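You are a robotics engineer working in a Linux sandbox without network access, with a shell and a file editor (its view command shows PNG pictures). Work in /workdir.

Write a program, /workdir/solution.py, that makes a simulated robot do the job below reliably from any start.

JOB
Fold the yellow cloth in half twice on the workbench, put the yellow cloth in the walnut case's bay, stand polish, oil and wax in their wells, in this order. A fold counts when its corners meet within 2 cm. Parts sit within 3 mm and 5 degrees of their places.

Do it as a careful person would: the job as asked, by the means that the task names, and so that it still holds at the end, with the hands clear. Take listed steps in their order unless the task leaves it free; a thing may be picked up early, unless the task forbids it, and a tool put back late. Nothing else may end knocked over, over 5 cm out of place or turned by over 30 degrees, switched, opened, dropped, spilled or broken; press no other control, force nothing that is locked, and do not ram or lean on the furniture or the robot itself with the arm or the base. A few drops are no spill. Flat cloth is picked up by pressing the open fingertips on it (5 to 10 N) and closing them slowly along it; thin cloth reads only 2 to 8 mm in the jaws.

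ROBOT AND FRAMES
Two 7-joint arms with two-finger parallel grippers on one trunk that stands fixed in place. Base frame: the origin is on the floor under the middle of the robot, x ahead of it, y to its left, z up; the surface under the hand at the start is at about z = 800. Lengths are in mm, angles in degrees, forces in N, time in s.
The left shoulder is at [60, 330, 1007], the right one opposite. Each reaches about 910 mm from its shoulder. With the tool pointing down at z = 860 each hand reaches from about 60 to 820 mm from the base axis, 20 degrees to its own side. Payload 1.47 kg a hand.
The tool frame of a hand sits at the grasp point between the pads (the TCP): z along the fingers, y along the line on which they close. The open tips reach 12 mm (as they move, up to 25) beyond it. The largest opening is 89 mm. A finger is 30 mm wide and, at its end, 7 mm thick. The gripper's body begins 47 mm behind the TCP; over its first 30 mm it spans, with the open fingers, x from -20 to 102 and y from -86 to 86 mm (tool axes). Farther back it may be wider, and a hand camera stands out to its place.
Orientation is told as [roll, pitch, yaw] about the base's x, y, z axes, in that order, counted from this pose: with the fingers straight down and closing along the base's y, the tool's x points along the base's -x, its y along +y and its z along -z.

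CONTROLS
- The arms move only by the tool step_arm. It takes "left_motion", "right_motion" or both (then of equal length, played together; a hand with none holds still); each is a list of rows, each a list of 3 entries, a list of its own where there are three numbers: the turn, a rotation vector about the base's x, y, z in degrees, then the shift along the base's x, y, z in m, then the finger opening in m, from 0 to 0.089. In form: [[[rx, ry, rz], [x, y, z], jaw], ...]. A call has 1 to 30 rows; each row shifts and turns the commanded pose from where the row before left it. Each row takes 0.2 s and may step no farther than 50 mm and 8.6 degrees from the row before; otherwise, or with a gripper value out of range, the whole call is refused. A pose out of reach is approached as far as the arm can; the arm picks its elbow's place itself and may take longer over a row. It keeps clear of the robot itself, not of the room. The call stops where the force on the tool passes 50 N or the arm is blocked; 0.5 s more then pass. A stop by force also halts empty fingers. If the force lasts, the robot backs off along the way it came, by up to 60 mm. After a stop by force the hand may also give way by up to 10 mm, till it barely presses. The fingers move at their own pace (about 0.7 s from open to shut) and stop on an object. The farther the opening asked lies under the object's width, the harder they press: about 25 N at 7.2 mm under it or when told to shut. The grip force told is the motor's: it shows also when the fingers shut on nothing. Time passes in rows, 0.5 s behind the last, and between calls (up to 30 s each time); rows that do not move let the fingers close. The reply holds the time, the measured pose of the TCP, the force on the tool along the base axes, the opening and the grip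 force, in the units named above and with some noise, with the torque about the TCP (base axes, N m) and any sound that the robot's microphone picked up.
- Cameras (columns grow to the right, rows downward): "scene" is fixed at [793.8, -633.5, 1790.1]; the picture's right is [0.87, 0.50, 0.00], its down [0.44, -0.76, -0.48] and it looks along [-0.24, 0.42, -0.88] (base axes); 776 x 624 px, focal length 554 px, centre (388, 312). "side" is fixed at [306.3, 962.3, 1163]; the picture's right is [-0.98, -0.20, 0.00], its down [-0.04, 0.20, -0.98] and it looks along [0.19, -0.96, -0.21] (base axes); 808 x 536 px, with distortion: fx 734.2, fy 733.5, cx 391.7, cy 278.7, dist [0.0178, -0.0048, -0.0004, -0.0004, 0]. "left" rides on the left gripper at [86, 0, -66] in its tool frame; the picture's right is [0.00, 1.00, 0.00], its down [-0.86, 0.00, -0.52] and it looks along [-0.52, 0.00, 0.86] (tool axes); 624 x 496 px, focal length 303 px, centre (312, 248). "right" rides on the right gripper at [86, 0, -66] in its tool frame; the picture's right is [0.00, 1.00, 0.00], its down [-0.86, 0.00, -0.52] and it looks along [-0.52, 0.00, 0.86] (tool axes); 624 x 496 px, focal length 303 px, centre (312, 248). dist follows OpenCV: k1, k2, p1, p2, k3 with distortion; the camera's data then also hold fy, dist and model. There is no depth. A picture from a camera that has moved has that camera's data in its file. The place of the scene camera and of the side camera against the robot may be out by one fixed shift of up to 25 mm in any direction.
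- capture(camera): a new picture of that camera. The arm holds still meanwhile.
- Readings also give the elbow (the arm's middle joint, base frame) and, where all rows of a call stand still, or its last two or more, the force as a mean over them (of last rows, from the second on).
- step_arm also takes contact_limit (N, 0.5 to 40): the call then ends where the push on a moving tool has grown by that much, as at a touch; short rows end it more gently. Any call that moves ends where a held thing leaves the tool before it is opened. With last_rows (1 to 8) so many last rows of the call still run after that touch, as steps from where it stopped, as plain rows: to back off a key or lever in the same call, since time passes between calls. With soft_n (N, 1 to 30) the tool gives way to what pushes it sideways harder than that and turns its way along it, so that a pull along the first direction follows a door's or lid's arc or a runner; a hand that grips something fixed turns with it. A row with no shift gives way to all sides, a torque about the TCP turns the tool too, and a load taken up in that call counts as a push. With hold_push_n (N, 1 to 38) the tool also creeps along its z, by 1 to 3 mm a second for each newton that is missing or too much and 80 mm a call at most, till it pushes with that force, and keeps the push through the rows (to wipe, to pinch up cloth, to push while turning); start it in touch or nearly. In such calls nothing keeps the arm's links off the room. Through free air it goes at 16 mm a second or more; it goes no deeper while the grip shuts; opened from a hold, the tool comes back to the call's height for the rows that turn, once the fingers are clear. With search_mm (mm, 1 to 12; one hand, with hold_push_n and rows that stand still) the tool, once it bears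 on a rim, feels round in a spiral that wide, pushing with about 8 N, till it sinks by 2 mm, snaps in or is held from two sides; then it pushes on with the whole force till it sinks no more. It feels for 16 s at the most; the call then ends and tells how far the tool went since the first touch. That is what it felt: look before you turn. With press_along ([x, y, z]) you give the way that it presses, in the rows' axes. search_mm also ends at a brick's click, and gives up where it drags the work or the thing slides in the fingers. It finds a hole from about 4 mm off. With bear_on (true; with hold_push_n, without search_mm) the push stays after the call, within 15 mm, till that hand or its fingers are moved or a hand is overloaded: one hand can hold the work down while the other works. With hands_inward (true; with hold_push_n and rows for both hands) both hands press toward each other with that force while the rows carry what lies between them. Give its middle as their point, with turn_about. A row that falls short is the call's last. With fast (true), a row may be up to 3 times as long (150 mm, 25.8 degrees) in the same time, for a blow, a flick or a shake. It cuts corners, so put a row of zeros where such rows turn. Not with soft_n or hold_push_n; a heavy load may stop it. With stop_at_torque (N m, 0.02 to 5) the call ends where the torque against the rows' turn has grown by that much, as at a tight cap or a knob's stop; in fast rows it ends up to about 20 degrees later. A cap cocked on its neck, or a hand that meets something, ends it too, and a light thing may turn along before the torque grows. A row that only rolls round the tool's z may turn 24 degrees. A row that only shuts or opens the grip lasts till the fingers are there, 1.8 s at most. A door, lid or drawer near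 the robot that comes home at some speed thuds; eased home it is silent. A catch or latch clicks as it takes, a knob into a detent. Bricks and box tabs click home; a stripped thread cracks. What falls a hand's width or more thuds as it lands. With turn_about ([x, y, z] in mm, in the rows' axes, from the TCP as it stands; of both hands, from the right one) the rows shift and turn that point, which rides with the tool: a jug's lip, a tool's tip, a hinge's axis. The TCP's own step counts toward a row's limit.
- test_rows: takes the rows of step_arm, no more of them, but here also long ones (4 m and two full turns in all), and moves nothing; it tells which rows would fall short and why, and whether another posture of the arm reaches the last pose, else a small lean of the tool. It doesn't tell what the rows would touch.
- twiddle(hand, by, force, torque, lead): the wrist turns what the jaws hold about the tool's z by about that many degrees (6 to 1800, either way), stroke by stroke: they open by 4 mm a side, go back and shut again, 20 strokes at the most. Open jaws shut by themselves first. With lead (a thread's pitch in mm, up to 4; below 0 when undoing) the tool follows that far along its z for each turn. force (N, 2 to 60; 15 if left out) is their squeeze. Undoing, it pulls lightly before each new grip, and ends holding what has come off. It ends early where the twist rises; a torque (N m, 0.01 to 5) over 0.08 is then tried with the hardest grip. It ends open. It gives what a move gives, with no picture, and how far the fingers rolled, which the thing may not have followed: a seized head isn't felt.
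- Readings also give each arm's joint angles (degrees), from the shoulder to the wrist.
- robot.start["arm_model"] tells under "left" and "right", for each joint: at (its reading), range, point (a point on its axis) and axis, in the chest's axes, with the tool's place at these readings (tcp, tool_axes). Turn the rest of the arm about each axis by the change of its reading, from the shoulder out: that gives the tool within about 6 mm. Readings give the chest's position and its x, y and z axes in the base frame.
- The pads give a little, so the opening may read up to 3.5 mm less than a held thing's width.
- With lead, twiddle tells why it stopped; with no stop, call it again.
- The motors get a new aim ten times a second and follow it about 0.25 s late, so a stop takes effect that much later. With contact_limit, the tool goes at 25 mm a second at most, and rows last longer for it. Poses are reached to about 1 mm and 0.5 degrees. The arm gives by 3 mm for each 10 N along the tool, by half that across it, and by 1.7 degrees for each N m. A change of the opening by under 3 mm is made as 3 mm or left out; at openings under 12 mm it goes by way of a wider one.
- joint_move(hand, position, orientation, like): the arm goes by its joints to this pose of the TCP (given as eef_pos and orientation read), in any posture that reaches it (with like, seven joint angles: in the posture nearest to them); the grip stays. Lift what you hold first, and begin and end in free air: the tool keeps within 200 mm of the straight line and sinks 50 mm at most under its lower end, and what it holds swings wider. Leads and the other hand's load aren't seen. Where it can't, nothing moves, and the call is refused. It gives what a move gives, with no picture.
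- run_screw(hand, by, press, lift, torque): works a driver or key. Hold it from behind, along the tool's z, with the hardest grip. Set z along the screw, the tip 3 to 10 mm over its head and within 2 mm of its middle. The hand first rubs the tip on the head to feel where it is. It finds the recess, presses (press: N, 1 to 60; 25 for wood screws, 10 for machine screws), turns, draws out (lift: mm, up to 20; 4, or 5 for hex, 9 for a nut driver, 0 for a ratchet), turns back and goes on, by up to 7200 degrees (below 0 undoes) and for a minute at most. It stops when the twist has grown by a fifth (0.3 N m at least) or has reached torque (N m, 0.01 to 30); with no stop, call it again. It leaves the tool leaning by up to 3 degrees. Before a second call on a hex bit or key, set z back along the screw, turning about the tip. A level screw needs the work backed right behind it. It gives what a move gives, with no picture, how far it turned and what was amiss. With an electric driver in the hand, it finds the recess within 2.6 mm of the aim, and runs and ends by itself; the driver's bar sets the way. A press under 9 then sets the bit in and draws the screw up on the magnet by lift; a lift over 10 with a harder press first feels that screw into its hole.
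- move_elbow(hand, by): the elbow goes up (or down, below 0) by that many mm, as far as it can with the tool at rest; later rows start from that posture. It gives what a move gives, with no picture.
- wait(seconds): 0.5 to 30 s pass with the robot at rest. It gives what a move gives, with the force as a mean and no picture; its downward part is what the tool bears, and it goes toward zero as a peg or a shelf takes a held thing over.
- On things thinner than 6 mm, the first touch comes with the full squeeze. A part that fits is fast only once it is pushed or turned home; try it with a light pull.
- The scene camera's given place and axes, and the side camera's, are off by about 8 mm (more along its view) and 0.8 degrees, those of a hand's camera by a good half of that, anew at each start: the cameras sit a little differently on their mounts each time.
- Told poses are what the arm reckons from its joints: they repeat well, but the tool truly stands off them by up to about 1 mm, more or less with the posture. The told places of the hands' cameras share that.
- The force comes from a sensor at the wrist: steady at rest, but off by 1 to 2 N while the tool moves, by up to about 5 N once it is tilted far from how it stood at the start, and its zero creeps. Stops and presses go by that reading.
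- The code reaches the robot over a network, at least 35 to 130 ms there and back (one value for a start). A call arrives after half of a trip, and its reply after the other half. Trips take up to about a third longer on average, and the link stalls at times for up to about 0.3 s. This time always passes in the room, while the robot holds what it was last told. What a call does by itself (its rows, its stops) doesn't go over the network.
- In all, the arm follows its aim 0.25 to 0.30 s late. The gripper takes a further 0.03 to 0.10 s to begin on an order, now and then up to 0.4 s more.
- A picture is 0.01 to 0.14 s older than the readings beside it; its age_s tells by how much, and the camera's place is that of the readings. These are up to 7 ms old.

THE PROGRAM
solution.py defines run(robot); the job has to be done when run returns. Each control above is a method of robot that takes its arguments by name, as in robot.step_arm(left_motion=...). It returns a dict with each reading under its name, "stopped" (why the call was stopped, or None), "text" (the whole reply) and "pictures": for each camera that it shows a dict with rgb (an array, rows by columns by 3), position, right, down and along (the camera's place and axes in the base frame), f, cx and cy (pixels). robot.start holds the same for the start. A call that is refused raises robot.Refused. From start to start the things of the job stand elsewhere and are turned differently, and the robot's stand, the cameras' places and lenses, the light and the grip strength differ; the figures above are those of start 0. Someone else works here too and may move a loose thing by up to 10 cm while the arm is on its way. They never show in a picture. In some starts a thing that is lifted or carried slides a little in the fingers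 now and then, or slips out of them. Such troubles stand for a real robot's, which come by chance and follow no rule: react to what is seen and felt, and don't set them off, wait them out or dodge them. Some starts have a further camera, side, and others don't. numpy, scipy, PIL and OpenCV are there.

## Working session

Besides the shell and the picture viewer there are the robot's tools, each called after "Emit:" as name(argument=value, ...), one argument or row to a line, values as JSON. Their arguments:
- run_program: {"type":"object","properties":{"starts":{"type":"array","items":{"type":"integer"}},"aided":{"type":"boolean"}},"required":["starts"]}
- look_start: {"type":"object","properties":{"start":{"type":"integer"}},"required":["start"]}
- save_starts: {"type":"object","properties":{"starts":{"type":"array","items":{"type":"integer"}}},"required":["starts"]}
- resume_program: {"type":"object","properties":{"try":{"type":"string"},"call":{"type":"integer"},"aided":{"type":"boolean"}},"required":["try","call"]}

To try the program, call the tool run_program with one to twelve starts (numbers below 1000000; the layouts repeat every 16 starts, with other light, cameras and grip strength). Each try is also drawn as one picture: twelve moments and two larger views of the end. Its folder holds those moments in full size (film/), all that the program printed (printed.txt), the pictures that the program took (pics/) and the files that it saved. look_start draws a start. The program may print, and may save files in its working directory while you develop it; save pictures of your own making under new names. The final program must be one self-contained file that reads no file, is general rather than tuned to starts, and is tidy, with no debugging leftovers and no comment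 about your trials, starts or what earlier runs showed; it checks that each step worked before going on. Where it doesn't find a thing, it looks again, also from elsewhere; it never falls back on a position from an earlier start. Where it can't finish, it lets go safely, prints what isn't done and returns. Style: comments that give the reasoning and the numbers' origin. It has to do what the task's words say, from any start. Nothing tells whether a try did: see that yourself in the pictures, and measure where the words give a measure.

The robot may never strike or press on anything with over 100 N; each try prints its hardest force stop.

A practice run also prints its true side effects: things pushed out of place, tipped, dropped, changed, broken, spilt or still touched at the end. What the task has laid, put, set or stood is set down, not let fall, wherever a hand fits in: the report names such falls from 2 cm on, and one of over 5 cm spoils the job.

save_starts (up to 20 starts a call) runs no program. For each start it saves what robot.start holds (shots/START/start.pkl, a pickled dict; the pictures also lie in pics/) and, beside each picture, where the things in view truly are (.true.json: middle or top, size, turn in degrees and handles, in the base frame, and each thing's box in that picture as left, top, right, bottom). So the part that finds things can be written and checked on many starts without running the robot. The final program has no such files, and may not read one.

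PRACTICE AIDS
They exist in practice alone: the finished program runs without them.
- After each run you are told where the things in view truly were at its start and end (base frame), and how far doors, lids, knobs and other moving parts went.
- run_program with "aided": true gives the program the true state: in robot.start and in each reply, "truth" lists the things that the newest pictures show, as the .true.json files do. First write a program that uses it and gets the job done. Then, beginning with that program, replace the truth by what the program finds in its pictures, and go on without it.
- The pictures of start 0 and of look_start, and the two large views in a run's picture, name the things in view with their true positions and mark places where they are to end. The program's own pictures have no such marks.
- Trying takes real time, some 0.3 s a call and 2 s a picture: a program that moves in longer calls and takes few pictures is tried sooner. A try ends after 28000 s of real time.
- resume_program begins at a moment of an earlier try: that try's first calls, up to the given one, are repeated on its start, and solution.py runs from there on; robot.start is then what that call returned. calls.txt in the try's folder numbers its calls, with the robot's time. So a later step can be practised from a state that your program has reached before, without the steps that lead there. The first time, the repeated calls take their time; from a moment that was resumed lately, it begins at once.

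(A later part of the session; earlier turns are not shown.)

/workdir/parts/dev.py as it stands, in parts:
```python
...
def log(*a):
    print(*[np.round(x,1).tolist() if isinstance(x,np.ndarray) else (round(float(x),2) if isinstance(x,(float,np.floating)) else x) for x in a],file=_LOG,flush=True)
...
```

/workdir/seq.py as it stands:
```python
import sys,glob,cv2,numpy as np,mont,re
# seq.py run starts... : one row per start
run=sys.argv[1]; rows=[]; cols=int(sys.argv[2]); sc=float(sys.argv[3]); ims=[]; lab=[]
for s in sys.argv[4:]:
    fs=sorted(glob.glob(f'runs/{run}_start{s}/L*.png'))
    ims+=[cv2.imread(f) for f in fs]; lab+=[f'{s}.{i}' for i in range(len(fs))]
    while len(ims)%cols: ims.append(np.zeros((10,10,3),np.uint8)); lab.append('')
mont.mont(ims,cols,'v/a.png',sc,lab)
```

Emit:
run_program(
  starts=[100,101,102,103,104,105,106,107,108,109,110,111],
  aided=true,
)

```text
start 100: the program ran to its end; ended at 427 s after 199 calls; force stops 0; side effects: none; picture: runs/017_start100/film.png
truly, at the start (base frame, mm): yellow cloth middle [609.0, 487.0, 821.0], its own corners [[653.0, 499.0, 801.0], [613.0, 612.0, 801.0], [661.0, 513.0, 827.0], [551.0, 401.0, 801.0]], 21% lying open; workbench top [510.0, 170.0, 802.0], turned -90.0 degrees; walnut case's bay top [617.0, -36.0, 812.0], turned -89.0 degrees; walnut case middle [618.0, -76.0, 818.0], turned -89.0 degrees; guitar polish bottle middle [695.0, -270.0, 854.0], turned -85.0 degrees; fretboard oil bottle middle [620.0, -271.0, 846.0], turned -82.0 degrees; fret wax tin middle [545.0, -273.0, 822.0], turned -89.0 degrees; drill chuck middle [700.0, -600.0, 1132.0], turned to -0.2 degrees (shut 0.0, open 360.0); plywood board middle [678.0, -601.0, 977.0], turned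 -90.0 degrees; grip mat middle [685.0, -615.0, 972.0], its own corners [[552.0, -410.0, 972.0], [552.0, -811.0, 972.0], [760.0, -823.0, 972.0], [850.0, -410.0, 972.0]], 100% lying open; drill press table middle [695.0, -606.0, 954.0], slid to 0.0 (shut 0.0, open 40.0); drill quill middle [700.0, -600.0, 1240.0], slid to 48.6 (shut 0.0, open 60.0); guitar neck middle [702.0, -863.0, 996.0], turned -90.0 degrees; cardboard sheet middle [677.0, 5.0, 802.0], turned -88.0 degrees
truly, at the end (base frame, mm): yellow cloth middle [355.0, 252.0, 809.0], its own corners [[212.0, 223.0, 785.0], [472.0, 283.0, 808.0], [495.0, 271.0, 805.0], [226.0, 254.0, 777.0]], 30% lying open; workbench top [510.0, 170.0, 802.0], turned -90.0 degrees; walnut case's bay top [625.0, -47.0, 812.0], turned -92.0 degrees; walnut case middle [624.0, -87.0, 818.0], turned -92.0 degrees; guitar polish bottle middle [689.0, -188.0, 862.0], turned -88.0 degrees; fretboard oil bottle middle [631.0, -186.0, 854.0], turned -85.0 degrees; fret wax tin middle [560.0, -186.0, 830.0], turned -148.0 degrees; cardboard sheet middle [678.0, 2.0, 802.0], turned -88.0 degrees; right bench drawer middle [472.0, -180.0, 678.0], slid to 0.0 (shut 0.0, open 340.0); steel threaded insert middle [767.0, -126.0, 810.0], turned -69.0 degrees; long hex key middle [771.0, -262.0, 814.0], turned -11.0 degrees; brass threaded insert middle [796.0, -40.0, 810.0], turned -69.0 degrees
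truly, parts that move: drill chuck turns from 0 (shut) to 360 (open) degrees: -0.2 at the start, -0.2 to -0.2 on the way, -0.2 at the end; drill press table slides from 0 (shut) to 40 (open) mm: 0 at the start, 0 to 0 on the way, 0 at the end; drill quill slides from 0 (shut) to 60 (open) mm: 48.6 at the start, 48.6 to 48.6 on the way, 48.6 at the end; right bench drawer slides from 0 (shut) to 340 (open) mm: 0 at the start, 0 to 0 on the way, 0 at the end; left bench drawer slides from 0 (shut) to 340 (open) mm: 0 at the start, 0 to 0 on the way, 0 at the end; vise jaw slides from 0 (shut) to 90 (open) mm: 80 at the start, 80 to 80 on the way, 80 at the end; vise handle turns from 0 (shut) to 8100 (open) degrees: 7200 at the start, 7200 to 7200 on the way, 7200 at the end

start 101: the program ran to its end; ended at 472 s after 246 calls; force stops 0; side effects: none; picture: runs/017_start101/film.png
truly, at the start (base frame, mm): yellow cloth middle [668.0, 200.0, 817.0], its own corners [[698.0, 209.0, 801.0], [650.0, 285.0, 801.0], [712.0, 264.0, 805.0], [630.0, 133.0, 811.0]], 22% lying open; workbench top [510.0, -130.0, 802.0], turned -90.0 degrees; walnut case's bay top [622.0, -310.0, 812.0], turned -91.0 degrees; walnut case middle [621.0, -350.0, 818.0], turned -91.0 degrees; guitar polish bottle middle [693.0, -546.0, 854.0], turned -87.0 degrees; fretboard oil bottle middle [618.0, -545.0, 846.0], turned -84.0 degrees; fret wax tin middle [543.0, -544.0, 822.0], turned -91.0 degrees; black neck bolt middle [797.0, -12.0, 840.0], turned -99.0 degrees; mahogany trial block middle [797.0, -12.0, 818.0], turned -99.0 degrees; right bench drawer middle [472.0, -480.0, 678.0], slid to 0.0 (shut 0.0, open 340.0); cardboard sheet middle [683.0, -271.0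, 802.0], turned -90.0 degrees
truly, at the end (base frame, mm): yellow cloth middle [480.0, 27.0, 804.0], its own corners [[367.0, 165.0, 801.0], [367.0, -101.0, 801.0], [577.0, -116.0, 804.0], [610.0, 158.0, 801.0]], 83% lying open; workbench top [510.0, -130.0, 802.0], turned -90.0 degrees; walnut case's bay top [626.0, -312.0, 812.0], turned -90.0 degrees; walnut case middle [627.0, -352.0, 818.0], turned -90.0 degrees; guitar polish bottle middle [696.0, -451.0, 862.0], turned -86.0 degrees; fretboard oil bottle middle [639.0, -452.0, 854.0], turned -83.0 degrees; fret wax tin middle [568.0, -452.0, 830.0], turned -151.0 degrees; cardboard sheet middle [683.0, -271.0, 802.0], turned -90.0 degrees; steel threaded insert middle [769.0, -402.0, 810.0], turned -70.0 degrees; long hex key middle [769.0, -537.0, 814.0], turned -12.0 degrees; vise jaw middle [258.0, 480.0, 858.0], slid to 80.0 (shut 0.0, open 90.0); brass threaded insert middle [800.0, -317.0, 810.0], turned -70.0 degrees; vise handle middle [171.0, 480.0, 840.0], turned to 7200.0 degrees (shut 0.0, open 8100.0)
truly, parts that move: right bench drawer slides from 0 (shut) to 340 (open) mm: 0 at the start, 0 to 0 on the way, 0 at the end; vise jaw slides from 0 (shut) to 90 (open) mm: 80 at the start, 80 to 80 on the way, 80 at the end; vise handle turns from 0 (shut) to 8100 (open) degrees: 7200 at the start, 7200 to 7200 on the way, 7200 at the end; drill chuck turns from 0 (shut) to 360 (open) degrees: -0.2 at the start, -0.2 to -0.2 on the way, -0.2 at the end; drill press table slides from 0 (shut) to 40 (open) mm: 0 at the start, 0 to 0 on the way, 0 at the end

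start 102: the program ran to its end; ended at 535 s after 285 calls; force stops 0; side effects: none; picture: runs/017_start102/film.png
truly, at the start (base frame, mm): yellow cloth middle [651.0, 343.0, 819.0], its own corners [[699.0, 365.0, 801.0], [617.0, 427.0, 801.0], [708.0, 338.0, 812.0], [635.0, 221.0, 805.0]], 21% lying open; workbench top [510.0, 20.0, 802.0], turned -90.0 degrees; walnut case's bay top [614.0, -183.0, 812.0], turned -90.0 degrees; walnut case middle [614.0, -223.0, 818.0], turned -90.0 degrees; guitar polish bottle middle [688.0, -417.0, 854.0], turned -86.0 degrees; fretboard oil bottle middle [613.0, -418.0, 846.0], turned -83.0 degrees; fret wax tin middle [538.0, -418.0, 822.0], turned -90.0 degrees; right bench drawer middle [471.0, -330.0, 678.0], slid to 0.0 (shut 0.0, open 340.0); cardboard sheet middle [674.0, -142.0, 802.0], turned -89.0 degrees; steel threaded insert middle [762.0, -272.0, 810.0], turned -70.0 degrees; long hex key middle [764.0, -408.0, 814.0], turned -12.0 degrees
truly, at the end (base frame, mm): yellow cloth middle [429.0, 35.0, 804.0], its own corners [[574.0, 92.0, 816.0], [582.0, 85.0, 804.0], [289.0, 108.0, 807.0], [289.0, 108.0, 808.0]], 50% lying open; workbench top [510.0, 20.0, 802.0], turned -90.0 degrees; walnut case's bay top [617.0, -185.0, 812.0], turned -89.0 degrees; walnut case middle [617.0, -225.0, 818.0], turned -89.0 degrees; guitar polish bottle middle [688.0, -324.0, 862.0], turned -85.0 degrees; fretboard oil bottle middle [630.0, -324.0, 854.0], turned -82.0 degrees; fret wax tin middle [560.0, -327.0, 830.0], turned -150.0 degrees; cardboard sheet middle [675.0, -142.0, 802.0], turned -89.0 degrees; steel threaded insert middle [763.0, -272.0, 810.0], turned -70.0 degrees;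 long hex key middle [765.0, -408.0, 814.0], turned -12.0 degrees; brass threaded insert middle [792.0, -187.0, 810.0], turned -70.0 degrees
truly, parts that move: right bench drawer slides from 0 (shut) to 340 (open) mm: 0 at the start, 0 to 0 on the way, 0 at the end; left bench drawer slides from 0 (shut) to 340 (open) mm: 0 at the start, 0 to 0 on the way, 0 at the end; vise jaw slides from 0 (shut) to 90 (open) mm: 80 at the start, 80 to 80 on the way, 80 at the end; vise handle turns from 0 (shut) to 8100 (open) degrees: 7200 at the start, 7200 to 7200 on the way, 7200 at the end; drill chuck turns from 0 (shut) to 360 (open) degrees: -0.2 at the start, -0.2 to -0.2 on the way, -0.2 at the end; drill press table slides from 0 (shut) to 40 (open) mm: 0 at the start, 0 to 0 on the way, 0 at the end; drill quill slides from 0 (shut) to 60 (open) mm: 48.6 at the start, 48.6 to 48.6 on the way, 48.6 at the end

start 103: the program ran to its end; ended at 421 s after 208 calls; force stops 0; side effects: none; picture: runs/017_start103/film.png
truly, at the start (base frame, mm): yellow cloth middle [602.0, 224.0, 819.0], its own corners [[644.0, 247.0, 801.0], [580.0, 339.0, 801.0], [634.0, 304.0, 816.0], [589.0, 79.0, 804.0]], 26% lying open; workbench top [510.0, -80.0, 802.0], turned -90.0 degrees; walnut case's bay top [617.0, -268.0, 812.0], turned -91.0 degrees; walnut case middle [617.0, -308.0, 818.0], turned -91.0 degrees; guitar polish bottle middle [687.0, -504.0, 854.0], turned -87.0 degrees; fretboard oil bottle middle [612.0, -503.0, 846.0], turned -84.0 degrees; fret wax tin middle [537.0, -502.0, 822.0], turned -91.0 degrees; black neck bolt middle [794.0, 30.0, 840.0], turned -99.0 degrees; cardboard sheet middle [679.0, -229.0, 802.0], turned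 -90.0 degrees; mahogany trial block middle [794.0, 30.0, 818.0], turned -99.0 degrees
truly, at the end (base frame, mm): yellow cloth middle [437.0, 13.0, 804.0], its own corners [[295.0, 75.0, 818.0], [569.0, 84.0, 817.0], [585.0, 76.0, 804.0], [301.0, 68.0, 808.0]], 48% lying open; workbench top [510.0, -80.0, 802.0], turned -90.0 degrees; walnut case's bay top [627.0, -272.0, 812.0], turned -93.0 degrees; walnut case middle [625.0, -312.0, 818.0], turned -93.0 degrees; guitar polish bottle middle [688.0, -416.0, 862.0], turned -89.0 degrees; fretboard oil bottle middle [630.0, -413.0, 854.0], turned -85.0 degrees; fret wax tin middle [559.0, -410.0, 830.0], turned -117.0 degrees; cardboard sheet middle [679.0, -229.0, 802.0], turned -90.0 degrees; steel threaded insert middle [764.0, -360.0, 810.0], turned -71.0 degrees; long hex key middle [764.0, -496.0, 814.0], turned -13.0 degrees; brass threaded insert middle [796.0, -275.0, 810.0], turned -71.0 degrees; vise jaw middle [258.0, 530.0, 858.0], slid to 80.0 (shut 0.0, open 90.0); vise handle middle [171.0, 530.0, 840.0], turned to 7200.0 degrees (shut 0.0, open 8100.0)
truly, parts that move: vise jaw slides from 0 (shut) to 90 (open) mm: 80 at the start, 80 to 80 on the way, 80 at the end; vise handle turns from 0 (shut) to 8100 (open) degrees: 7200 at the start, 7200 to 7200 on the way, 7200 at the end; drill chuck turns from 0 (shut) to 360 (open) degrees: -0.2 at the start, -0.2 to -0.2 on the way, -0.2 at the end; drill press table slides from 0 (shut) to 40 (open) mm: 0 at the start, 0 to 0 on the way, 0 at the end

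start 104: the program ran to its end; ended at 528 s after 294 calls; force stops 0; side effects: none; picture: runs/017_start104/film.png
truly, at the start (base frame, mm): yellow cloth middle [575.0, 291.0, 822.0], its own corners [[617.0, 304.0, 801.0], [558.0, 395.0, 801.0], [597.0, 330.0, 832.0], [554.0, 179.0, 805.0]], 23% lying open; workbench top [460.0, -30.0, 802.0], turned -90.0 degrees; walnut case's bay top [564.0, -243.0, 812.0], turned -91.0 degrees; walnut case middle [563.0, -283.0, 818.0], turned -91.0 degrees; guitar polish bottle middle [630.0, -479.0, 854.0], turned -88.0 degrees; fretboard oil bottle middle [555.0, -478.0, 846.0], turned -85.0 degrees; fret wax tin middle [480.0, -476.0, 822.0], turned -91.0 degrees; black neck bolt middle [744.0, 53.0, 840.0], turned -99.0 degrees; plywood board middle [628.0, -801.0, 977.0], turned -91.0 degrees; mahogany trial block middle [744.0, 53.0, 818.0], turned -99.0 degrees; cardboard sheet middle [626.0, -204.0, 802.0], turned -91.0 degrees; drill chuck middle [650.0, -800.0, 1132.0], turned to -0.2 degrees (shut 0.0, open 360.0); grip mat middle [635.0, -815.0, 972.0], its own corners [[502.0, -610.0, 972.0], [502.0, -1011.0, 972.0], [710.0, -1024.0, 972.0], [800.0, -610.0, 972.0]], 100% lying open; drill press table middle [645.0, -806.0, 954.0], slid to 0.0 (shut 0.0, open 40.0); drill quill middle [650.0, -800.0, 1240.0], slid to 48.6 (shut 0.0, open 60.0); pencil middle [765.0, -118.0, 808.0], turned -83.0 degrees
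truly, at the end (base frame, mm): yellow cloth middle [386.0, 28.0, 804.0], its own corners [[242.0, 90.0, 812.0], [250.0, 81.0, 814.0], [530.0, 93.0, 809.0], [520.0, 95.0, 817.0]], 50% lying open; workbench top [460.0, -30.0, 802.0], turned -90.0 degrees; walnut case's bay top [574.0, -241.0, 812.0], turned -91.0 degrees; walnut case middle [573.0, -281.0, 818.0], turned -91.0 degrees; guitar polish bottle middle [639.0, -383.0, 862.0], turned -88.0 degrees; fretboard oil bottle middle [581.0, -382.0, 854.0], turned -84.0 degrees; fret wax tin middle [511.0, -379.0, 830.0], turned -152.0 degrees; cardboard sheet middle [629.0, -203.0, 802.0], turned -91.0 degrees; steel threaded insert middle [712.0, -336.0, 810.0], turned -72.0 degrees; long hex key middle [708.0, -472.0, 814.0], turned -14.0 degrees; brass threaded insert middle [745.0, -252.0, 810.0], turned -72.0 degrees
truly, parts that move: drill chuck turns from 0 (shut) to 360 (open) degrees: -0.2 at the start, -0.2 to -0.2 on the way, -0.2 at the end; drill press table slides from 0 (shut) to 40 (open) mm: 0 at the start, 0 to 0 on the way, 0 at the end; drill quill slides from 0 (shut) to 60 (open) mm: 48.6 at the start, 48.6 to 48.6 on the way, 48.6 at the end; vise jaw slides from 0 (shut) to 90 (open) mm: 80 at the start, 80 to 80 on the way, 80 at the end; vise handle turns from 0 (shut) to 8100 (open) degrees: 7200 at the start, 7200 to 7200 on the way, 7200 at the end

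start 105: the program ran to its end; ended at 197 s after 104 calls; force stops 0; side effects: none; picture: runs/017_start105/film.png
truly, at the start (base frame, mm): yellow cloth middle [680.0, 196.0, 823.0], its own corners [[731.0, 216.0, 801.0], [655.0, 312.0, 801.0], [735.0, 246.0, 824.0], [640.0, 72.0, 805.0]], 21% lying open; workbench top [560.0, -130.0, 802.0], turned -90.0 degrees; walnut case's bay top [659.0, -322.0, 812.0], turned -92.0 degrees; walnut case middle [657.0, -362.0, 818.0], turned -92.0 degrees; guitar polish bottle middle [724.0, -559.0, 854.0], turned -88.0 degrees; fretboard oil bottle middle [649.0, -557.0, 846.0], turned -85.0 degrees; fret wax tin middle [574.0, -554.0, 822.0], turned -92.0 degrees
truly, at the end (base frame, mm): yellow cloth middle [474.0, -74.0, 809.0], its own corners [[635.0, -139.0, 817.0], [399.0, -119.0, 804.0], [284.0, -53.0, 796.0], [481.0, -113.0, 801.0]], 39% lying open; workbench top [560.0, -130.0, 802.0], turned -90.0 degrees; walnut case's bay top [656.0, -326.0, 812.0], turned -92.0 degrees; walnut case middle [655.0, -366.0, 818.0], turned -92.0 degrees; guitar polish bottle middle [719.0, -468.0, 862.0], turned -88.0 degrees; fretboard oil bottle middle [663.0, -466.0, 854.0], turned -85.0 degrees; fret wax tin middle [592.0, -465.0, 830.0], turned -152.0 degrees; right bench drawer middle [522.0, -480.0, 678.0], slid to 0.0 (shut 0.0, open 340.0); cardboard sheet middle [721.0, -284.0, 802.0], turned -91.0 degrees; steel threaded insert middle [804.0, -417.0, 810.0], turned -72.0 degrees; long hex key middle [801.0, -553.0, 814.0], turned -14.0 degrees; vise jaw middle [308.0, 480.0, 858.0], slid to 80.0 (shut 0.0, open 90.0); brass threaded insert middle [837.0, -333.0, 810.0], turned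 -72.0 degrees; vise handle middle [221.0, 480.0, 840.0], turned to 7200.0 degrees (shut 0.0, open 8100.0)
truly, parts that move: vise jaw slides from 0 (shut) to 90 (open) mm: 80 at the start, 80 to 80 on the way, 80 at the end; vise handle turns from 0 (shut) to 8100 (open) degrees: 7200 at the start, 7200 to 7200 on the way, 7200 at the end; right bench drawer slides from 0 (shut) to 340 (open) mm: 0 at the start, 0 to 0 on the way, 0 at the end; drill chuck turns from 0 (shut) to 360 (open) degrees: -0.2 at the start, -0.2 to -0.2 on the way, -0.2 at the end; drill press table slides from 0 (shut) to 40 (open) mm: 0 at the start, 0 to 0 on the way, 0 at the end

start 106: the program ran to its end; ended at 458 s after 267 calls; force stops 0; side effects: none; picture: runs/017_start106/film.png
truly, at the start (base frame, mm): yellow cloth middle [561.0, 266.0, 823.0], its own corners [[610.0, 275.0, 801.0], [569.0, 387.0, 801.0], [623.0, 303.0, 808.0], [513.0, 222.0, 801.0]], 22% lying open; workbench top [460.0, -30.0, 802.0], turned -90.0 degrees; walnut case's bay top [572.0, -240.0, 812.0], turned -90.0 degrees; walnut case middle [572.0, -280.0, 818.0], turned -90.0 degrees; guitar polish bottle middle [645.0, -475.0, 854.0], turned -87.0 degrees; fretboard oil bottle middle [570.0, -475.0, 846.0], turned -84.0 degrees; fret wax tin middle [495.0, -475.0, 822.0], turned -90.0 degrees; drill chuck middle [650.0, -800.0, 1132.0], turned to -0.2 degrees (shut 0.0, open 360.0); drill quill middle [650.0, -800.0, 1240.0], slid to 48.6 (shut 0.0, open 60.0); plywood board middle [628.0, -801.0, 977.0], turned -91.0 degrees; black neck bolt middle [747.0, 59.0, 840.0], turned -98.0 degrees; grip mat middle [635.0, -815.0, 972.0], its own corners [[502.0,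 -610.0, 972.0], [502.0, -1011.0, 972.0], [710.0, -1024.0, 972.0], [800.0, -610.0, 972.0]], 100% lying open; cardboard sheet middle [634.0, -200.0, 802.0], turned -90.0 degrees; mahogany trial block middle [747.0, 59.0, 818.0], turned -98.0 degrees; drill press table middle [645.0, -806.0, 954.0], slid to 0.0 (shut 0.0, open 40.0)
truly, at the end (base frame, mm): yellow cloth middle [392.0, 94.0, 804.0], its own corners [[288.0, -49.0, 818.0], [523.0, -47.0, 804.0], [531.0, 239.0, 802.0], [304.0, 215.0, 806.0]], 85% lying open; workbench top [460.0, -30.0, 802.0], turned -90.0 degrees; walnut case's bay top [573.0, -240.0, 812.0], turned -90.0 degrees; walnut case middle [573.0, -280.0, 818.0], turned -90.0 degrees; guitar polish bottle middle [641.0, -381.0, 862.0], turned -87.0 degrees; fretboard oil bottle middle [583.0, -380.0, 854.0], turned -83.0 degrees; fret wax tin middle [513.0, -380.0, 830.0], turned -151.0 degrees; cardboard sheet middle [634.0, -201.0, 802.0], turned -90.0 degrees; steel threaded insert middle [720.0, -331.0, 810.0], turned -70.0 degrees; long hex key middle [721.0, -467.0, 814.0], turned -12.0 degrees; brass threaded insert middle [751.0, -246.0, 810.0], turned -70.0 degrees
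truly, parts that move: drill chuck turns from 0 (shut) to 360 (open) degrees: -0.2 at the start, -0.2 to -0.2 on the way, -0.2 at the end; drill quill slides from 0 (shut) to 60 (open) mm: 48.6 at the start, 48.6 to 48.6 on the way, 48.6 at the end; drill press table slides from 0 (shut) to 40 (open) mm: 0 at the start, 0 to 0 on the way, 0 at the end; vise jaw slides from 0 (shut) to 90 (open) mm: 80 at the start, 80 to 80 on the way, 80 at the end; vise handle turns from 0 (shut) to 8100 (open) degrees: 7200 at the start, 7200 to 7200 on the way, 7200 at the end

start 107: the program ran to its end; ended at 466 s after 234 calls; force stops 0; side effects: none; picture: runs/017_start107/film.png
truly, at the start (base frame, mm): yellow cloth middle [626.0, 340.0, 820.0], its own corners [[664.0, 367.0, 801.0], [594.0, 449.0, 811.0], [676.0, 392.0, 819.0], [563.0, 245.0, 804.0]], 24% lying open; workbench top [510.0, 20.0, 802.0], turned -90.0 degrees; walnut case's bay top [627.0, -177.0, 812.0], turned -91.0 degrees; walnut case middle [626.0, -217.0, 818.0], turned -91.0 degrees; guitar polish bottle middle [694.0, -414.0, 854.0], turned -88.0 degrees; fretboard oil bottle middle [619.0, -412.0, 846.0], turned -85.0 degrees; fret wax tin middle [544.0, -410.0, 822.0], turned -91.0 degrees; plywood board middle [678.0, -751.0, 977.0], turned -91.0 degrees; drill chuck middle [700.0, -750.0, 1132.0], turned to -0.2 degrees (shut 0.0, open 360.0); grip mat middle [685.0, -765.0, 972.0], its own corners [[552.0, -560.0, 972.0], [552.0, -961.0, 972.0], [760.0, -974.0, 972.0], [850.0, -560.0, 972.0]], 100% lying open; drill press table middle [695.0, -757.0, 954.0], slid to 0.0 (shut 0.0, open 40.0); drill quill middle [700.0, -750.0, 1240.0], slid to 48.6 (shut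 0.0, open 60.0)
truly, at the end (base frame, mm): yellow cloth middle [432.0, 39.0, 804.0], its own corners [[571.0, 102.0, 805.0], [581.0, 91.0, 805.0], [292.0, 105.0, 809.0], [305.0, 119.0, 810.0]], 50% lying open; workbench top [510.0, 20.0, 802.0], turned -90.0 degrees; walnut case's bay top [626.0, -177.0, 812.0], turned -92.0 degrees; walnut case middle [624.0, -217.0, 818.0], turned -92.0 degrees; guitar polish bottle middle [690.0, -319.0, 862.0], turned -88.0 degrees; fretboard oil bottle middle [631.0, -316.0, 854.0], turned -85.0 degrees; fret wax tin middle [562.0, -315.0, 830.0], turned -152.0 degrees; cardboard sheet middle [689.0, -139.0, 802.0], turned -91.0 degrees; steel threaded insert middle [773.0, -271.0, 810.0], turned -71.0 degrees; long hex key middle [770.0, -407.0, 814.0], turned -13.0 degrees; brass threaded insert middle [805.0, -187.0, 810.0], turned -71.0 degrees
truly, parts that move: drill chuck turns from 0 (shut) to 360 (open) degrees: -0.2 at the start, -0.2 to -0.2 on the way, -0.2 at the end; drill press table slides from 0 (shut) to 40 (open) mm: 0 at the start, 0 to 0 on the way, 0 at the end; drill quill slides from 0 (shut) to 60 (open) mm: 48.6 at the start, 48.6 to 48.6 on the way, 48.6 at the end; left bench drawer slides from 0 (shut) to 340 (open) mm: 0 at the start, 0 to 0 on the way, 0 at the end; right bench drawer slides from 0 (shut) to 340 (open) mm: 0 at the start, 0 to 0 on the way, 0 at the end; vise jaw slides from 0 (shut) to 90 (open) mm: 80 at the start, 80 to 80 on the way, 80 at the end; vise handle turns from 0 (shut) to 8100 (open) degrees: 7200 at the start, 7200 to 7200 on the way, 7200 at the end

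start 108: the program ran to its end; ended at 450 s after 217 calls; force stops 0; side effects: none; picture: runs/017_start108/film.png
truly, at the start (base frame, mm): yellow cloth middle [585.0, 186.0, 826.0], its own corners [[636.0, 189.0, 801.0], [589.0, 273.0, 801.0], [632.0, 197.0, 840.0], [557.0, 75.0, 805.0]], 20% lying open; workbench top [460.0, -130.0, 802.0], turned -90.0 degrees; walnut case's bay top [570.0, -317.0, 812.0], turned -91.0 degrees; walnut case middle [570.0, -357.0, 818.0], turned -91.0 degrees; guitar polish bottle middle [641.0, -553.0, 854.0], turned -87.0 degrees; fretboard oil bottle middle [566.0, -552.0, 846.0], turned -84.0 degrees; fret wax tin middle [491.0, -551.0, 822.0], turned -91.0 degrees; black neck bolt middle [747.0, -19.0, 840.0], turned -99.0 degrees; mahogany trial block middle [747.0, -19.0, 818.0], turned -99.0 degrees; cardboard sheet middle [632.0, -278.0, 802.0], turned -90.0 degrees; pencil middle [770.0, -190.0, 808.0], turned -83.0 degrees; left bench drawer middle [422.0, 100.0, 678.0], slid to 0.0 (shut 0.0, open 340.0); right bench drawer middle [421.0, -480.0, 678.0], slid to 0.0 (shut 0.0, open 340.0); sanding block middle [770.0, 220.0, 815.0], turned -10.0 degrees
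truly, at the end (base frame, mm): yellow cloth middle [419.0, 22.0, 803.0], its own corners [[293.0, -127.0, 803.0], [485.0, -104.0, 805.0], [484.0, 166.0, 802.0], [289.0, 162.0, 801.0]], 82% lying open; workbench top [460.0, -130.0, 802.0], turned -90.0 degrees; walnut case's bay top [571.0, -271.0, 812.0], turned -87.0 degrees; walnut case middle [573.0, -311.0, 818.0], turned -87.0 degrees; guitar polish bottle middle [646.0, -408.0, 862.0], turned -85.0 degrees; fretboard oil bottle middle [589.0, -410.0, 854.0], turned -87.0 degrees; fret wax tin middle [519.0, -415.0, 830.0], turned -91.0 degrees; cardboard sheet middle [633.0, -278.0, 802.0], turned -90.0 degrees; steel threaded insert middle [718.0, -409.0, 810.0], turned -71.0 degrees; right bench drawer middle [421.0, -480.0, 678.0], slid to 0.0 (shut 0.0, open 340.0); long hex key middle [717.0, -544.0, 814.0], turned -13.0 degrees; brass threaded insert middle [749.0, -324.0, 810.0], turned -71.0 degrees; vise jaw middle [208.0, 480.0, 858.0], slid to 80.0 (shut 0.0, open 90.0); vise handle middle [121.0, 480.0, 840.0], turned to 7200.0 degrees (shut 0.0, open 8100.0); left bench drawer middle [422.0, 100.0, 678.0], slid to 0.0 (shut 0.0, open 340.0); pencil middle [771.0, -189.0, 808.0], turned -83.0 degrees
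truly, parts that move: left bench drawer slides from 0 (shut) to 340 (open) mm: 0 at the start, 0 to 0 on the way, 0 at the end; right bench drawer slides from 0 (shut) to 340 (open) mm: 0 at the start, 0 to 0 on the way, 0 at the end; vise jaw slides from 0 (shut) to 90 (open) mm: 80 at the start, 80 to 80 on the way, 80 at the end; vise handle turns from 0 (shut) to 8100 (open) degrees: 7200 at the start, 7200 to 7200 on the way, 7200 at the end; drill chuck turns from 0 (shut) to 360 (open) degrees: -0.2 at the start, -0.2 to -0.2 on the way, -0.2 at the end; drill press table slides from 0 (shut) to 40 (open) mm: 0 at the start, 0 to 0 on the way, 0 at the end

start 109: the program ran to its end; ended at 574 s after 333 calls; force stops 0; side effects: none; picture: runs/017_start109/film.png
truly, at the start (base frame, mm): yellow cloth middle [637.0, 355.0, 818.0], its own corners [[681.0, 365.0, 801.0], [628.0, 442.0, 801.0], [701.0, 376.0, 816.0], [593.0, 258.0, 805.0]], 19% lying open; workbench top [510.0, 20.0, 802.0], turned -90.0 degrees; walnut case's bay top [615.0, -166.0, 812.0], turned -93.0 degrees; walnut case middle [613.0, -206.0, 818.0], turned -93.0 degrees; guitar polish bottle middle [675.0, -405.0, 854.0], turned -90.0 degrees; fretboard oil bottle middle [600.0, -401.0, 846.0], turned -87.0 degrees; fret wax tin middle [525.0, -396.0, 822.0], turned -93.0 degrees; drill chuck middle [700.0, -750.0, 1132.0], turned to -0.2 degrees (shut 0.0, open 360.0); drill quill middle [700.0, -750.0, 1240.0], slid to 48.6 (shut 0.0, open 60.0); plywood board middle [678.0, -751.0, 977.0], turned -91.0 degrees; left bench drawer middle [472.0, 250.0, 678.0], slid to 0.0 (shut 0.0, open 340.0); grip mat middle [685.0, -765.0, 972.0], its own corners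 [[552.0, -560.0, 972.0], [552.0, -961.0, 972.0], [760.0, -974.0, 972.0], [850.0, -560.0, 972.0]], 100% lying open; cardboard sheet middle [678.0, -130.0, 802.0], turned -93.0 degrees
truly, at the end (base frame, mm): yellow cloth middle [381.0, 139.0, 809.0], its own corners [[255.0, 84.0, 801.0], [488.0, 167.0, 801.0], [496.0, 161.0, 801.0], [290.0, 103.0, 800.0]], 29% lying open; workbench top [510.0, 20.0, 802.0], turned -90.0 degrees; walnut case's bay top [617.0, -169.0, 812.0], turned -93.0 degrees; walnut case middle [615.0, -209.0, 818.0], turned -93.0 degrees; guitar polish bottle middle [678.0, -312.0, 862.0], turned -89.0 degrees; fretboard oil bottle middle [619.0, -309.0, 854.0], turned -90.0 degrees; fret wax tin middle [550.0, -305.0, 830.0], turned -6.0 degrees; cardboard sheet middle [679.0, -130.0, 802.0], turned -93.0 degrees; steel threaded insert middle [759.0, -265.0, 810.0], turned -73.0 degrees; long hex key middle [752.0, -401.0, 814.0], turned -15.0 degrees; brass threaded insert middle [793.0, -182.0, 810.0], turned -73.0 degrees; left bench drawer middle [472.0, 250.0, 678.0], slid to 0.0 (shut 0.0, open 340.0)
truly, parts that move: drill chuck turns from 0 (shut) to 360 (open) degrees: -0.2 at the start, -0.2 to -0.2 on the way, -0.2 at the end; drill quill slides from 0 (shut) to 60 (open) mm: 48.6 at the start, 48.6 to 48.6 on the way, 48.6 at the end; left bench drawer slides from 0 (shut) to 340 (open) mm: 0 at the start, 0 to 0 on the way, 0 at the end; vise jaw slides from 0 (shut) to 90 (open) mm: 80 at the start, 80 to 80 on the way, 80 at the end; vise handle turns from 0 (shut) to 8100 (open) degrees: 7200 at the start, 7200 to 7200 on the way, 7200 at the end; drill press table slides from 0 (shut) to 40 (open) mm: 0 at the start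, 0 to 0 on the way, 0 at the end

start 110: the program ran to its end; ended at 496 s after 276 calls; force stops 0; side effects: none; picture: runs/017_start110/film.png
truly, at the start (base frame, mm): yellow cloth middle [618.0, 313.0, 825.0], its own corners [[671.0, 320.0, 801.0], [614.0, 402.0, 801.0], [674.0, 351.0, 827.0], [574.0, 215.0, 806.0]], 19% lying open; workbench top [510.0, 20.0, 802.0], turned -90.0 degrees; walnut case's bay top [604.0, -192.0, 812.0], turned -93.0 degrees; walnut case middle [602.0, -232.0, 818.0], turned -93.0 degrees; guitar polish bottle middle [666.0, -430.0, 854.0], turned -89.0 degrees; fretboard oil bottle middle [592.0, -427.0, 846.0], turned -86.0 degrees; fret wax tin middle [517.0, -424.0, 822.0], turned -93.0 degrees; plywood board middle [678.0, -751.0, 977.0], turned -91.0 degrees; grip mat middle [685.0, -765.0, 972.0], its own corners [[552.0, -560.0, 972.0], [552.0, -961.0, 972.0], [760.0, -974.0, 972.0], [850.0, -560.0, 972.0]], 100% lying open; drill chuck middle [700.0, -750.0, 1132.0], turned to -0.2 degrees (shut 0.0, open 360.0); drill press table middle [695.0, -757.0, 954.0], slid to 0.0 (shut 0.0, open 40.0); cardboard sheet middle [667.0, -155.0, 802.0], turned -92.0 degrees; drill quill middle [700.0, -750.0, 1240.0], slid to 48.6 (shut 0.0, open 60.0)
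truly, at the end (base frame, mm): yellow cloth middle [619.0, -203.0, 824.0], its own corners [[547.0, -132.0, 815.0], [548.0, -132.0, 816.0], [564.0, -160.0, 812.0], [545.0, -142.0, 812.0]], 22% lying open; workbench top [510.0, 20.0, 802.0], turned -90.0 degrees; walnut case's bay top [604.0, -193.0, 812.0], turned -93.0 degrees; walnut case middle [602.0, -233.0, 818.0], turned -93.0 degrees; guitar polish bottle middle [665.0, -335.0, 862.0], turned -89.0 degrees; fretboard oil bottle middle [608.0, -334.0, 854.0], turned -85.0 degrees; fret wax tin middle [578.0, -492.0, 822.0], turned -92.0 degrees; cardboard sheet middle [667.0, -155.0, 802.0], turned -92.0 degrees; steel threaded insert middle [748.0, -289.0, 810.0], turned -73.0 degrees; long hex key middle [743.0, -425.0, 814.0], turned -15.0 degrees; brass threaded insert middle [782.0, -205.0, 810.0], turned -73.0 degrees
truly, parts that move: drill chuck turns from 0 (shut) to 360 (open) degrees: -0.2 at the start, -0.2 to -0.2 on the way, -0.2 at the end; drill press table slides from 0 (shut) to 40 (open) mm: 0 at the start, 0 to 0 on the way, 0 at the end; drill quill slides from 0 (shut) to 60 (open) mm: 48.6 at the start, 48.6 to 48.6 on the way, 48.6 at the end; vise jaw slides from 0 (shut) to 90 (open) mm: 80 at the start, 80 to 80 on the way, 80 at the end; vise handle turns from 0 (shut) to 8100 (open) degrees: 7200 at the start, 7200 to 7200 on the way, 7200 at the end

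start 111: the program ran to its end; ended at 476 s after 245 calls; force stops 0; side effects: none; picture: runs/017_start111/film.png
truly, at the start (base frame, mm): yellow cloth middle [593.0, 286.0, 818.0], its own corners [[627.0, 301.0, 801.0], [558.0, 373.0, 801.0], [647.0, 325.0, 804.0], [567.0, 175.0, 808.0]], 20% lying open; workbench top [460.0, -30.0, 802.0], turned -90.0 degrees; walnut case's bay top [558.0, -211.0, 812.0], turned -92.0 degrees; walnut case middle [557.0, -251.0, 818.0], turned -92.0 degrees; guitar polish bottle middle [625.0, -448.0, 854.0], turned -88.0 degrees; fretboard oil bottle middle [550.0, -446.0, 846.0], turned -85.0 degrees; fret wax tin middle [475.0, -444.0, 822.0], turned -92.0 degrees; cardboard sheet middle [620.0, -173.0, 802.0], turned -91.0 degrees; steel threaded insert middle [704.0, -305.0, 810.0], turned -72.0 degrees; right bench drawer middle [421.0, -380.0, 678.0], slid to 0.0 (shut 0.0, open 340.0)
truly, at the end (base frame, mm): yellow cloth middle [383.0, 16.0, 804.0], its own corners [[523.0, 83.0, 805.0], [531.0, 77.0, 805.0], [234.0, 77.0, 802.0], [253.0, 77.0, 820.0]], 49% lying open; workbench top [460.0, -30.0, 802.0], turned -90.0 degrees; walnut case's bay top [559.0, -210.0, 812.0], turned -92.0 degrees; walnut case middle [558.0, -250.0, 818.0], turned -92.0 degrees; guitar polish bottle middle [623.0, -351.0, 862.0], turned -87.0 degrees; fretboard oil bottle middle [565.0, -349.0, 854.0], turned -85.0 degrees; fret wax tin middle [495.0, -349.0, 830.0], turned -152.0 degrees; cardboard sheet middle [621.0, -173.0, 802.0], turned -91.0 degrees; right bench drawer middle [421.0, -380.0, 678.0], slid to 0.0 (shut 0.0, open 340.0); steel threaded insert middle [704.0, -305.0, 810.0], turned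 -72.0 degrees; long hex key middle [701.0, -441.0, 814.0], turned -14.0 degrees; brass threaded insert middle [736.0, -221.0, 810.0], turned -72.0 degrees; left bench drawer middle [422.0, 200.0, 678.0], slid to 0.0 (shut 0.0, open 340.0)
truly, parts that move: right bench drawer slides from 0 (shut) to 340 (open) mm: 0 at the start, 0 to 0 on the way, 0 at the end; left bench drawer slides from 0 (shut) to 340 (open) mm: 0 at the start, 0 to 0 on the way, 0 at the end; vise jaw slides from 0 (shut) to 90 (open) mm: 80 at the start, 80 to 80 on the way, 80 at the end; vise handle turns from 0 (shut) to 8100 (open) degrees: 7200 at the start, 7200 to 7200 on the way, 7200 at the end; drill chuck turns from 0 (shut) to 360 (open) degrees: -0.2 at the start, -0.2 to -0.2 on the way, -0.2 at the end; drill press table slides from 0 (shut) to 40 (open) mm: 0 at the start, 0 to 0 on the way, 0 at the end
```

```bash
cd /workdir && cat > an1.py <<'E'
import sys,glob,re,ast,numpy as np,collections
R=[]
for d in sorted(glob.glob(f'runs/{sys.argv[1]}_start*')):
    L=open(d+'/log.txt').read().split('\n'); last=None; cur=None; n=-1
    for l in L:
        m=re.match(r'#(\d+) cap (\w+) (\[\[.*\]\])',l)
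        if l.startswith('  dist'): n+=1
        if m:
            C=np.array(ast.literal_eval(m.group(3)),float)
            if m.group(2)=='scene':
                if cur is not None: cur['hang'].append(C)
            else:
                if cur is not None and cur['hang']: cur['after']=C; cur['n']=n+1; R.append(cur)
                cur=None; last=C
        m=re.match(r'ROUND True (\{.*\}) (\d+) (\[.*?\]) (\[.*\])',l)
        if m: cur=dict(ast.literal_eval(m.group(1)),across=int(m.group(2)),before=last,hang=[],s=d[-3:],spots=[np.array(ast.literal_eval(m.group(k))) for k in (3,4)])
        if l.startswith('M1'): break
for r in R:
    H=r['hang'][0]; o=np.argsort(-H[:,2]); held=sorted(o[:2],key=lambda i:-H[i,1]); tr=sorted(o[2:],key=lambda i:-H[i,1]); A=r['after']; B=r['before']
    d=lambda C,i,j:int(round(289-np.linalg.norm(C[i,:2]-C[j,:2])))
    r['res']=(d(A,held[0],tr[0]),d(A,held[1],tr[1]),d(A,*held),d(A,*tr))
    r['txt']='%s.%d %-2s %-5s f%+d  held%d%d before sides %3d %3d held %3d tr %3d | hang z %s | after %3d %3d held %3d tr %3d'%(r['s'],r['n'],r['hem'],r['end'],r['face'],*held,d(B,held[0],tr[0]),d(B,held[1],tr[1]),d(B,*held),d(B,*tr),' '.join('%d,%d'%tuple(h[tr,2]-850) for h in r['hang']),*r['res'])
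for r in sorted(R,key=lambda r:(r['hem'],r['end'],r['face'])): print(r['txt'].replace('before sides','b').replace('after','a').replace('hang z','z').replace('held ','h').replace(' tr ',' t'))
E
python3 an1.py 017
```

```text
103.8 E  fwd   f-1  held32 b   6   9 h  6 t 15 | z -22,5 | a  36  72 h 13 t -2
108.7 E  fwd   f-1  held30 b  10  12 h  9 t 27 | z 31,15 | a 118 112 h 19 t -1
109.8 E  fwd   f-1  held01 b  25  11 h  9 t 40 | z -14,-14 | a  31  47 h 49 t 19
104.4 E  fwd   f+1  held01 b   8   3 h  8 t 21 | z 6,-7 | a   4  17 h  8 t  4
110.7 E  fwd   f+1  held03 b   0  26 h 19 t 31 | z -17,-12 | a   9   9 h  3 t 21
102.10 E  press f-1  held21 b  14   9 h -4 t  5 | z -17,-10 -17,-10 | a   8  17 h -5 t -3
108.11 E  press f-1  held30 b 121 114 h 17 t  7 | z 32,22 | a  42   9 h 32 t  2
104.11 E  press f+1  held03 b  13   8 h  5 t 15 | z -6,-28 | a  18   3 h  9 t  2
108.3 E  press f+1  held21 b  25  31 h -3 t 54 | z -10,-22 | a  20   3 h  4 t  8
101.9 P  fwd   f-1  held21 b  13  31 h 29 t101 | z -49,-18 | a 222  39 h160 t226
107.10 P  fwd   f+1  held30 b  -1   4 h -4 t 25 | z -18,-14 | a  -2  10 h  5 t  7
111.8 P  fwd   f+1  held30 b  -5  15 h 13 t 15 | z -15,-19 | a  -1  10 h 19 t -5
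104.7 P  press f+1  held12 b   2  14 h 20 t  1 | z -12,-5 -13,-6 | a  17  24 h 15 t  1
104.10 P  press f+1  held03 b  19  17 h  3 t 29 | z 7,-6 | a  13   8 h  5 t 15
109.11 P  press f+1  held01 b  69  92 h  2 t 22 | z 0,12 | a  28  33 h 20 t 11
108.12 PE fwd   f-1  held21 b  42   9 h  2 t 32 | z 5,3 | a  94  86 h 18 t  1
101.8 PE fwd   f+1  held10 b  20  36 h 24 t 33 | z -4,11 | a  29 101 h 31 t 13
102.9 PE fwd   f+1  held30 b  66  67 h  2 t  3 | z 3,-20 4,-21 | a  14   9 h  5 t -4
103.7 PE fwd   f+1  held01 b  17  11 h  2 t 16 | z 23,26 | a   6   9 h 15 t  6
103.9 PE fwd   f+1  held01 b  36  72 h -2 t 13 | z 13,8 | a   4   2 h  8 t  6
107.8 PE fwd   f+1  held21 b  59  61 h 21 t  7 | z -20,0 | a  -2   8 h 28 t -5
110.8 PE fwd   f+1  held12 b   9   9 h 21 t  3 | z 17,20 | a   1  -2 h 24 t -5
106.12 PE press f-1  held30 b  47  16 h  8 t 29 | z -19,-11 -19,-10 | a  51  37 h 32 t  2
109.6 PE press f+1  held01 b  58  78 h  3 t -7 | z -33,24 -31,25 | a  -5  10 h 15 t -9
110.5 PE press f+1  held32 b  15  41 h -3 t  3 | z 19,13 | a   9  38 h 37 t -1
111.3 T  fwd   f-1  held21 b  27  53 h -3 t 88 | z -3,-17 | a  53  56 h  4 t  3
101.5 T  fwd   f+1  held23 b  17  27 h -1 t 25 | z 9,22 | a  22  34 h 34 t 15
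103.6 T  fwd   f+1  held32 b  14  13 h  2 t  8 | z 3,-3 | a  17  11 h 16 t  2
102.4 T  press f-1  held21 b  19  58 h -4 t 27 | z -2,-1 | a  65  62 h -2 t  6
107.4 T  press f-1  held30 b 112  23 h -6 t 22 | z 1,-1 | a  68  65 h -3 t 10
109.5 T  press f-1  held32 b  67  16 h  0 t 31 | z -4,18 | a  58  78 h -7 t  3
109.9 T  press f-1  held32 b  31  47 h 19 t 49 | z 1,11 | a  72  93 h 12 t  7
109.7 T  press f+1  held32 b  -5  10 h -9 t 15 | z -4,8 -1,9 | a  25  11 h 40 t  9
111.5 T  press f+1  held30 b  59  56 h  9 t -1 | z 11,18 | a  -2   3 h 21 t -4
111.9 T  press f+1  held21 b  -1  10 h -5 t 19 | z -2,5 | a  -3   3 h -5 t  3
```

```bash
cd /workdir && for d in runs/017_start*; do echo -n "$(ls $d/L*.png | wc -l) "; done; python3 seq.py 017 9 0.46 100 101 102 104 105 && cp v/a.png v/b.png && python3 seq.py 017 9 0.46 106 107 109 110
```

```text
12 12 12 11 13 3 16 12 14 13 12 11 
```

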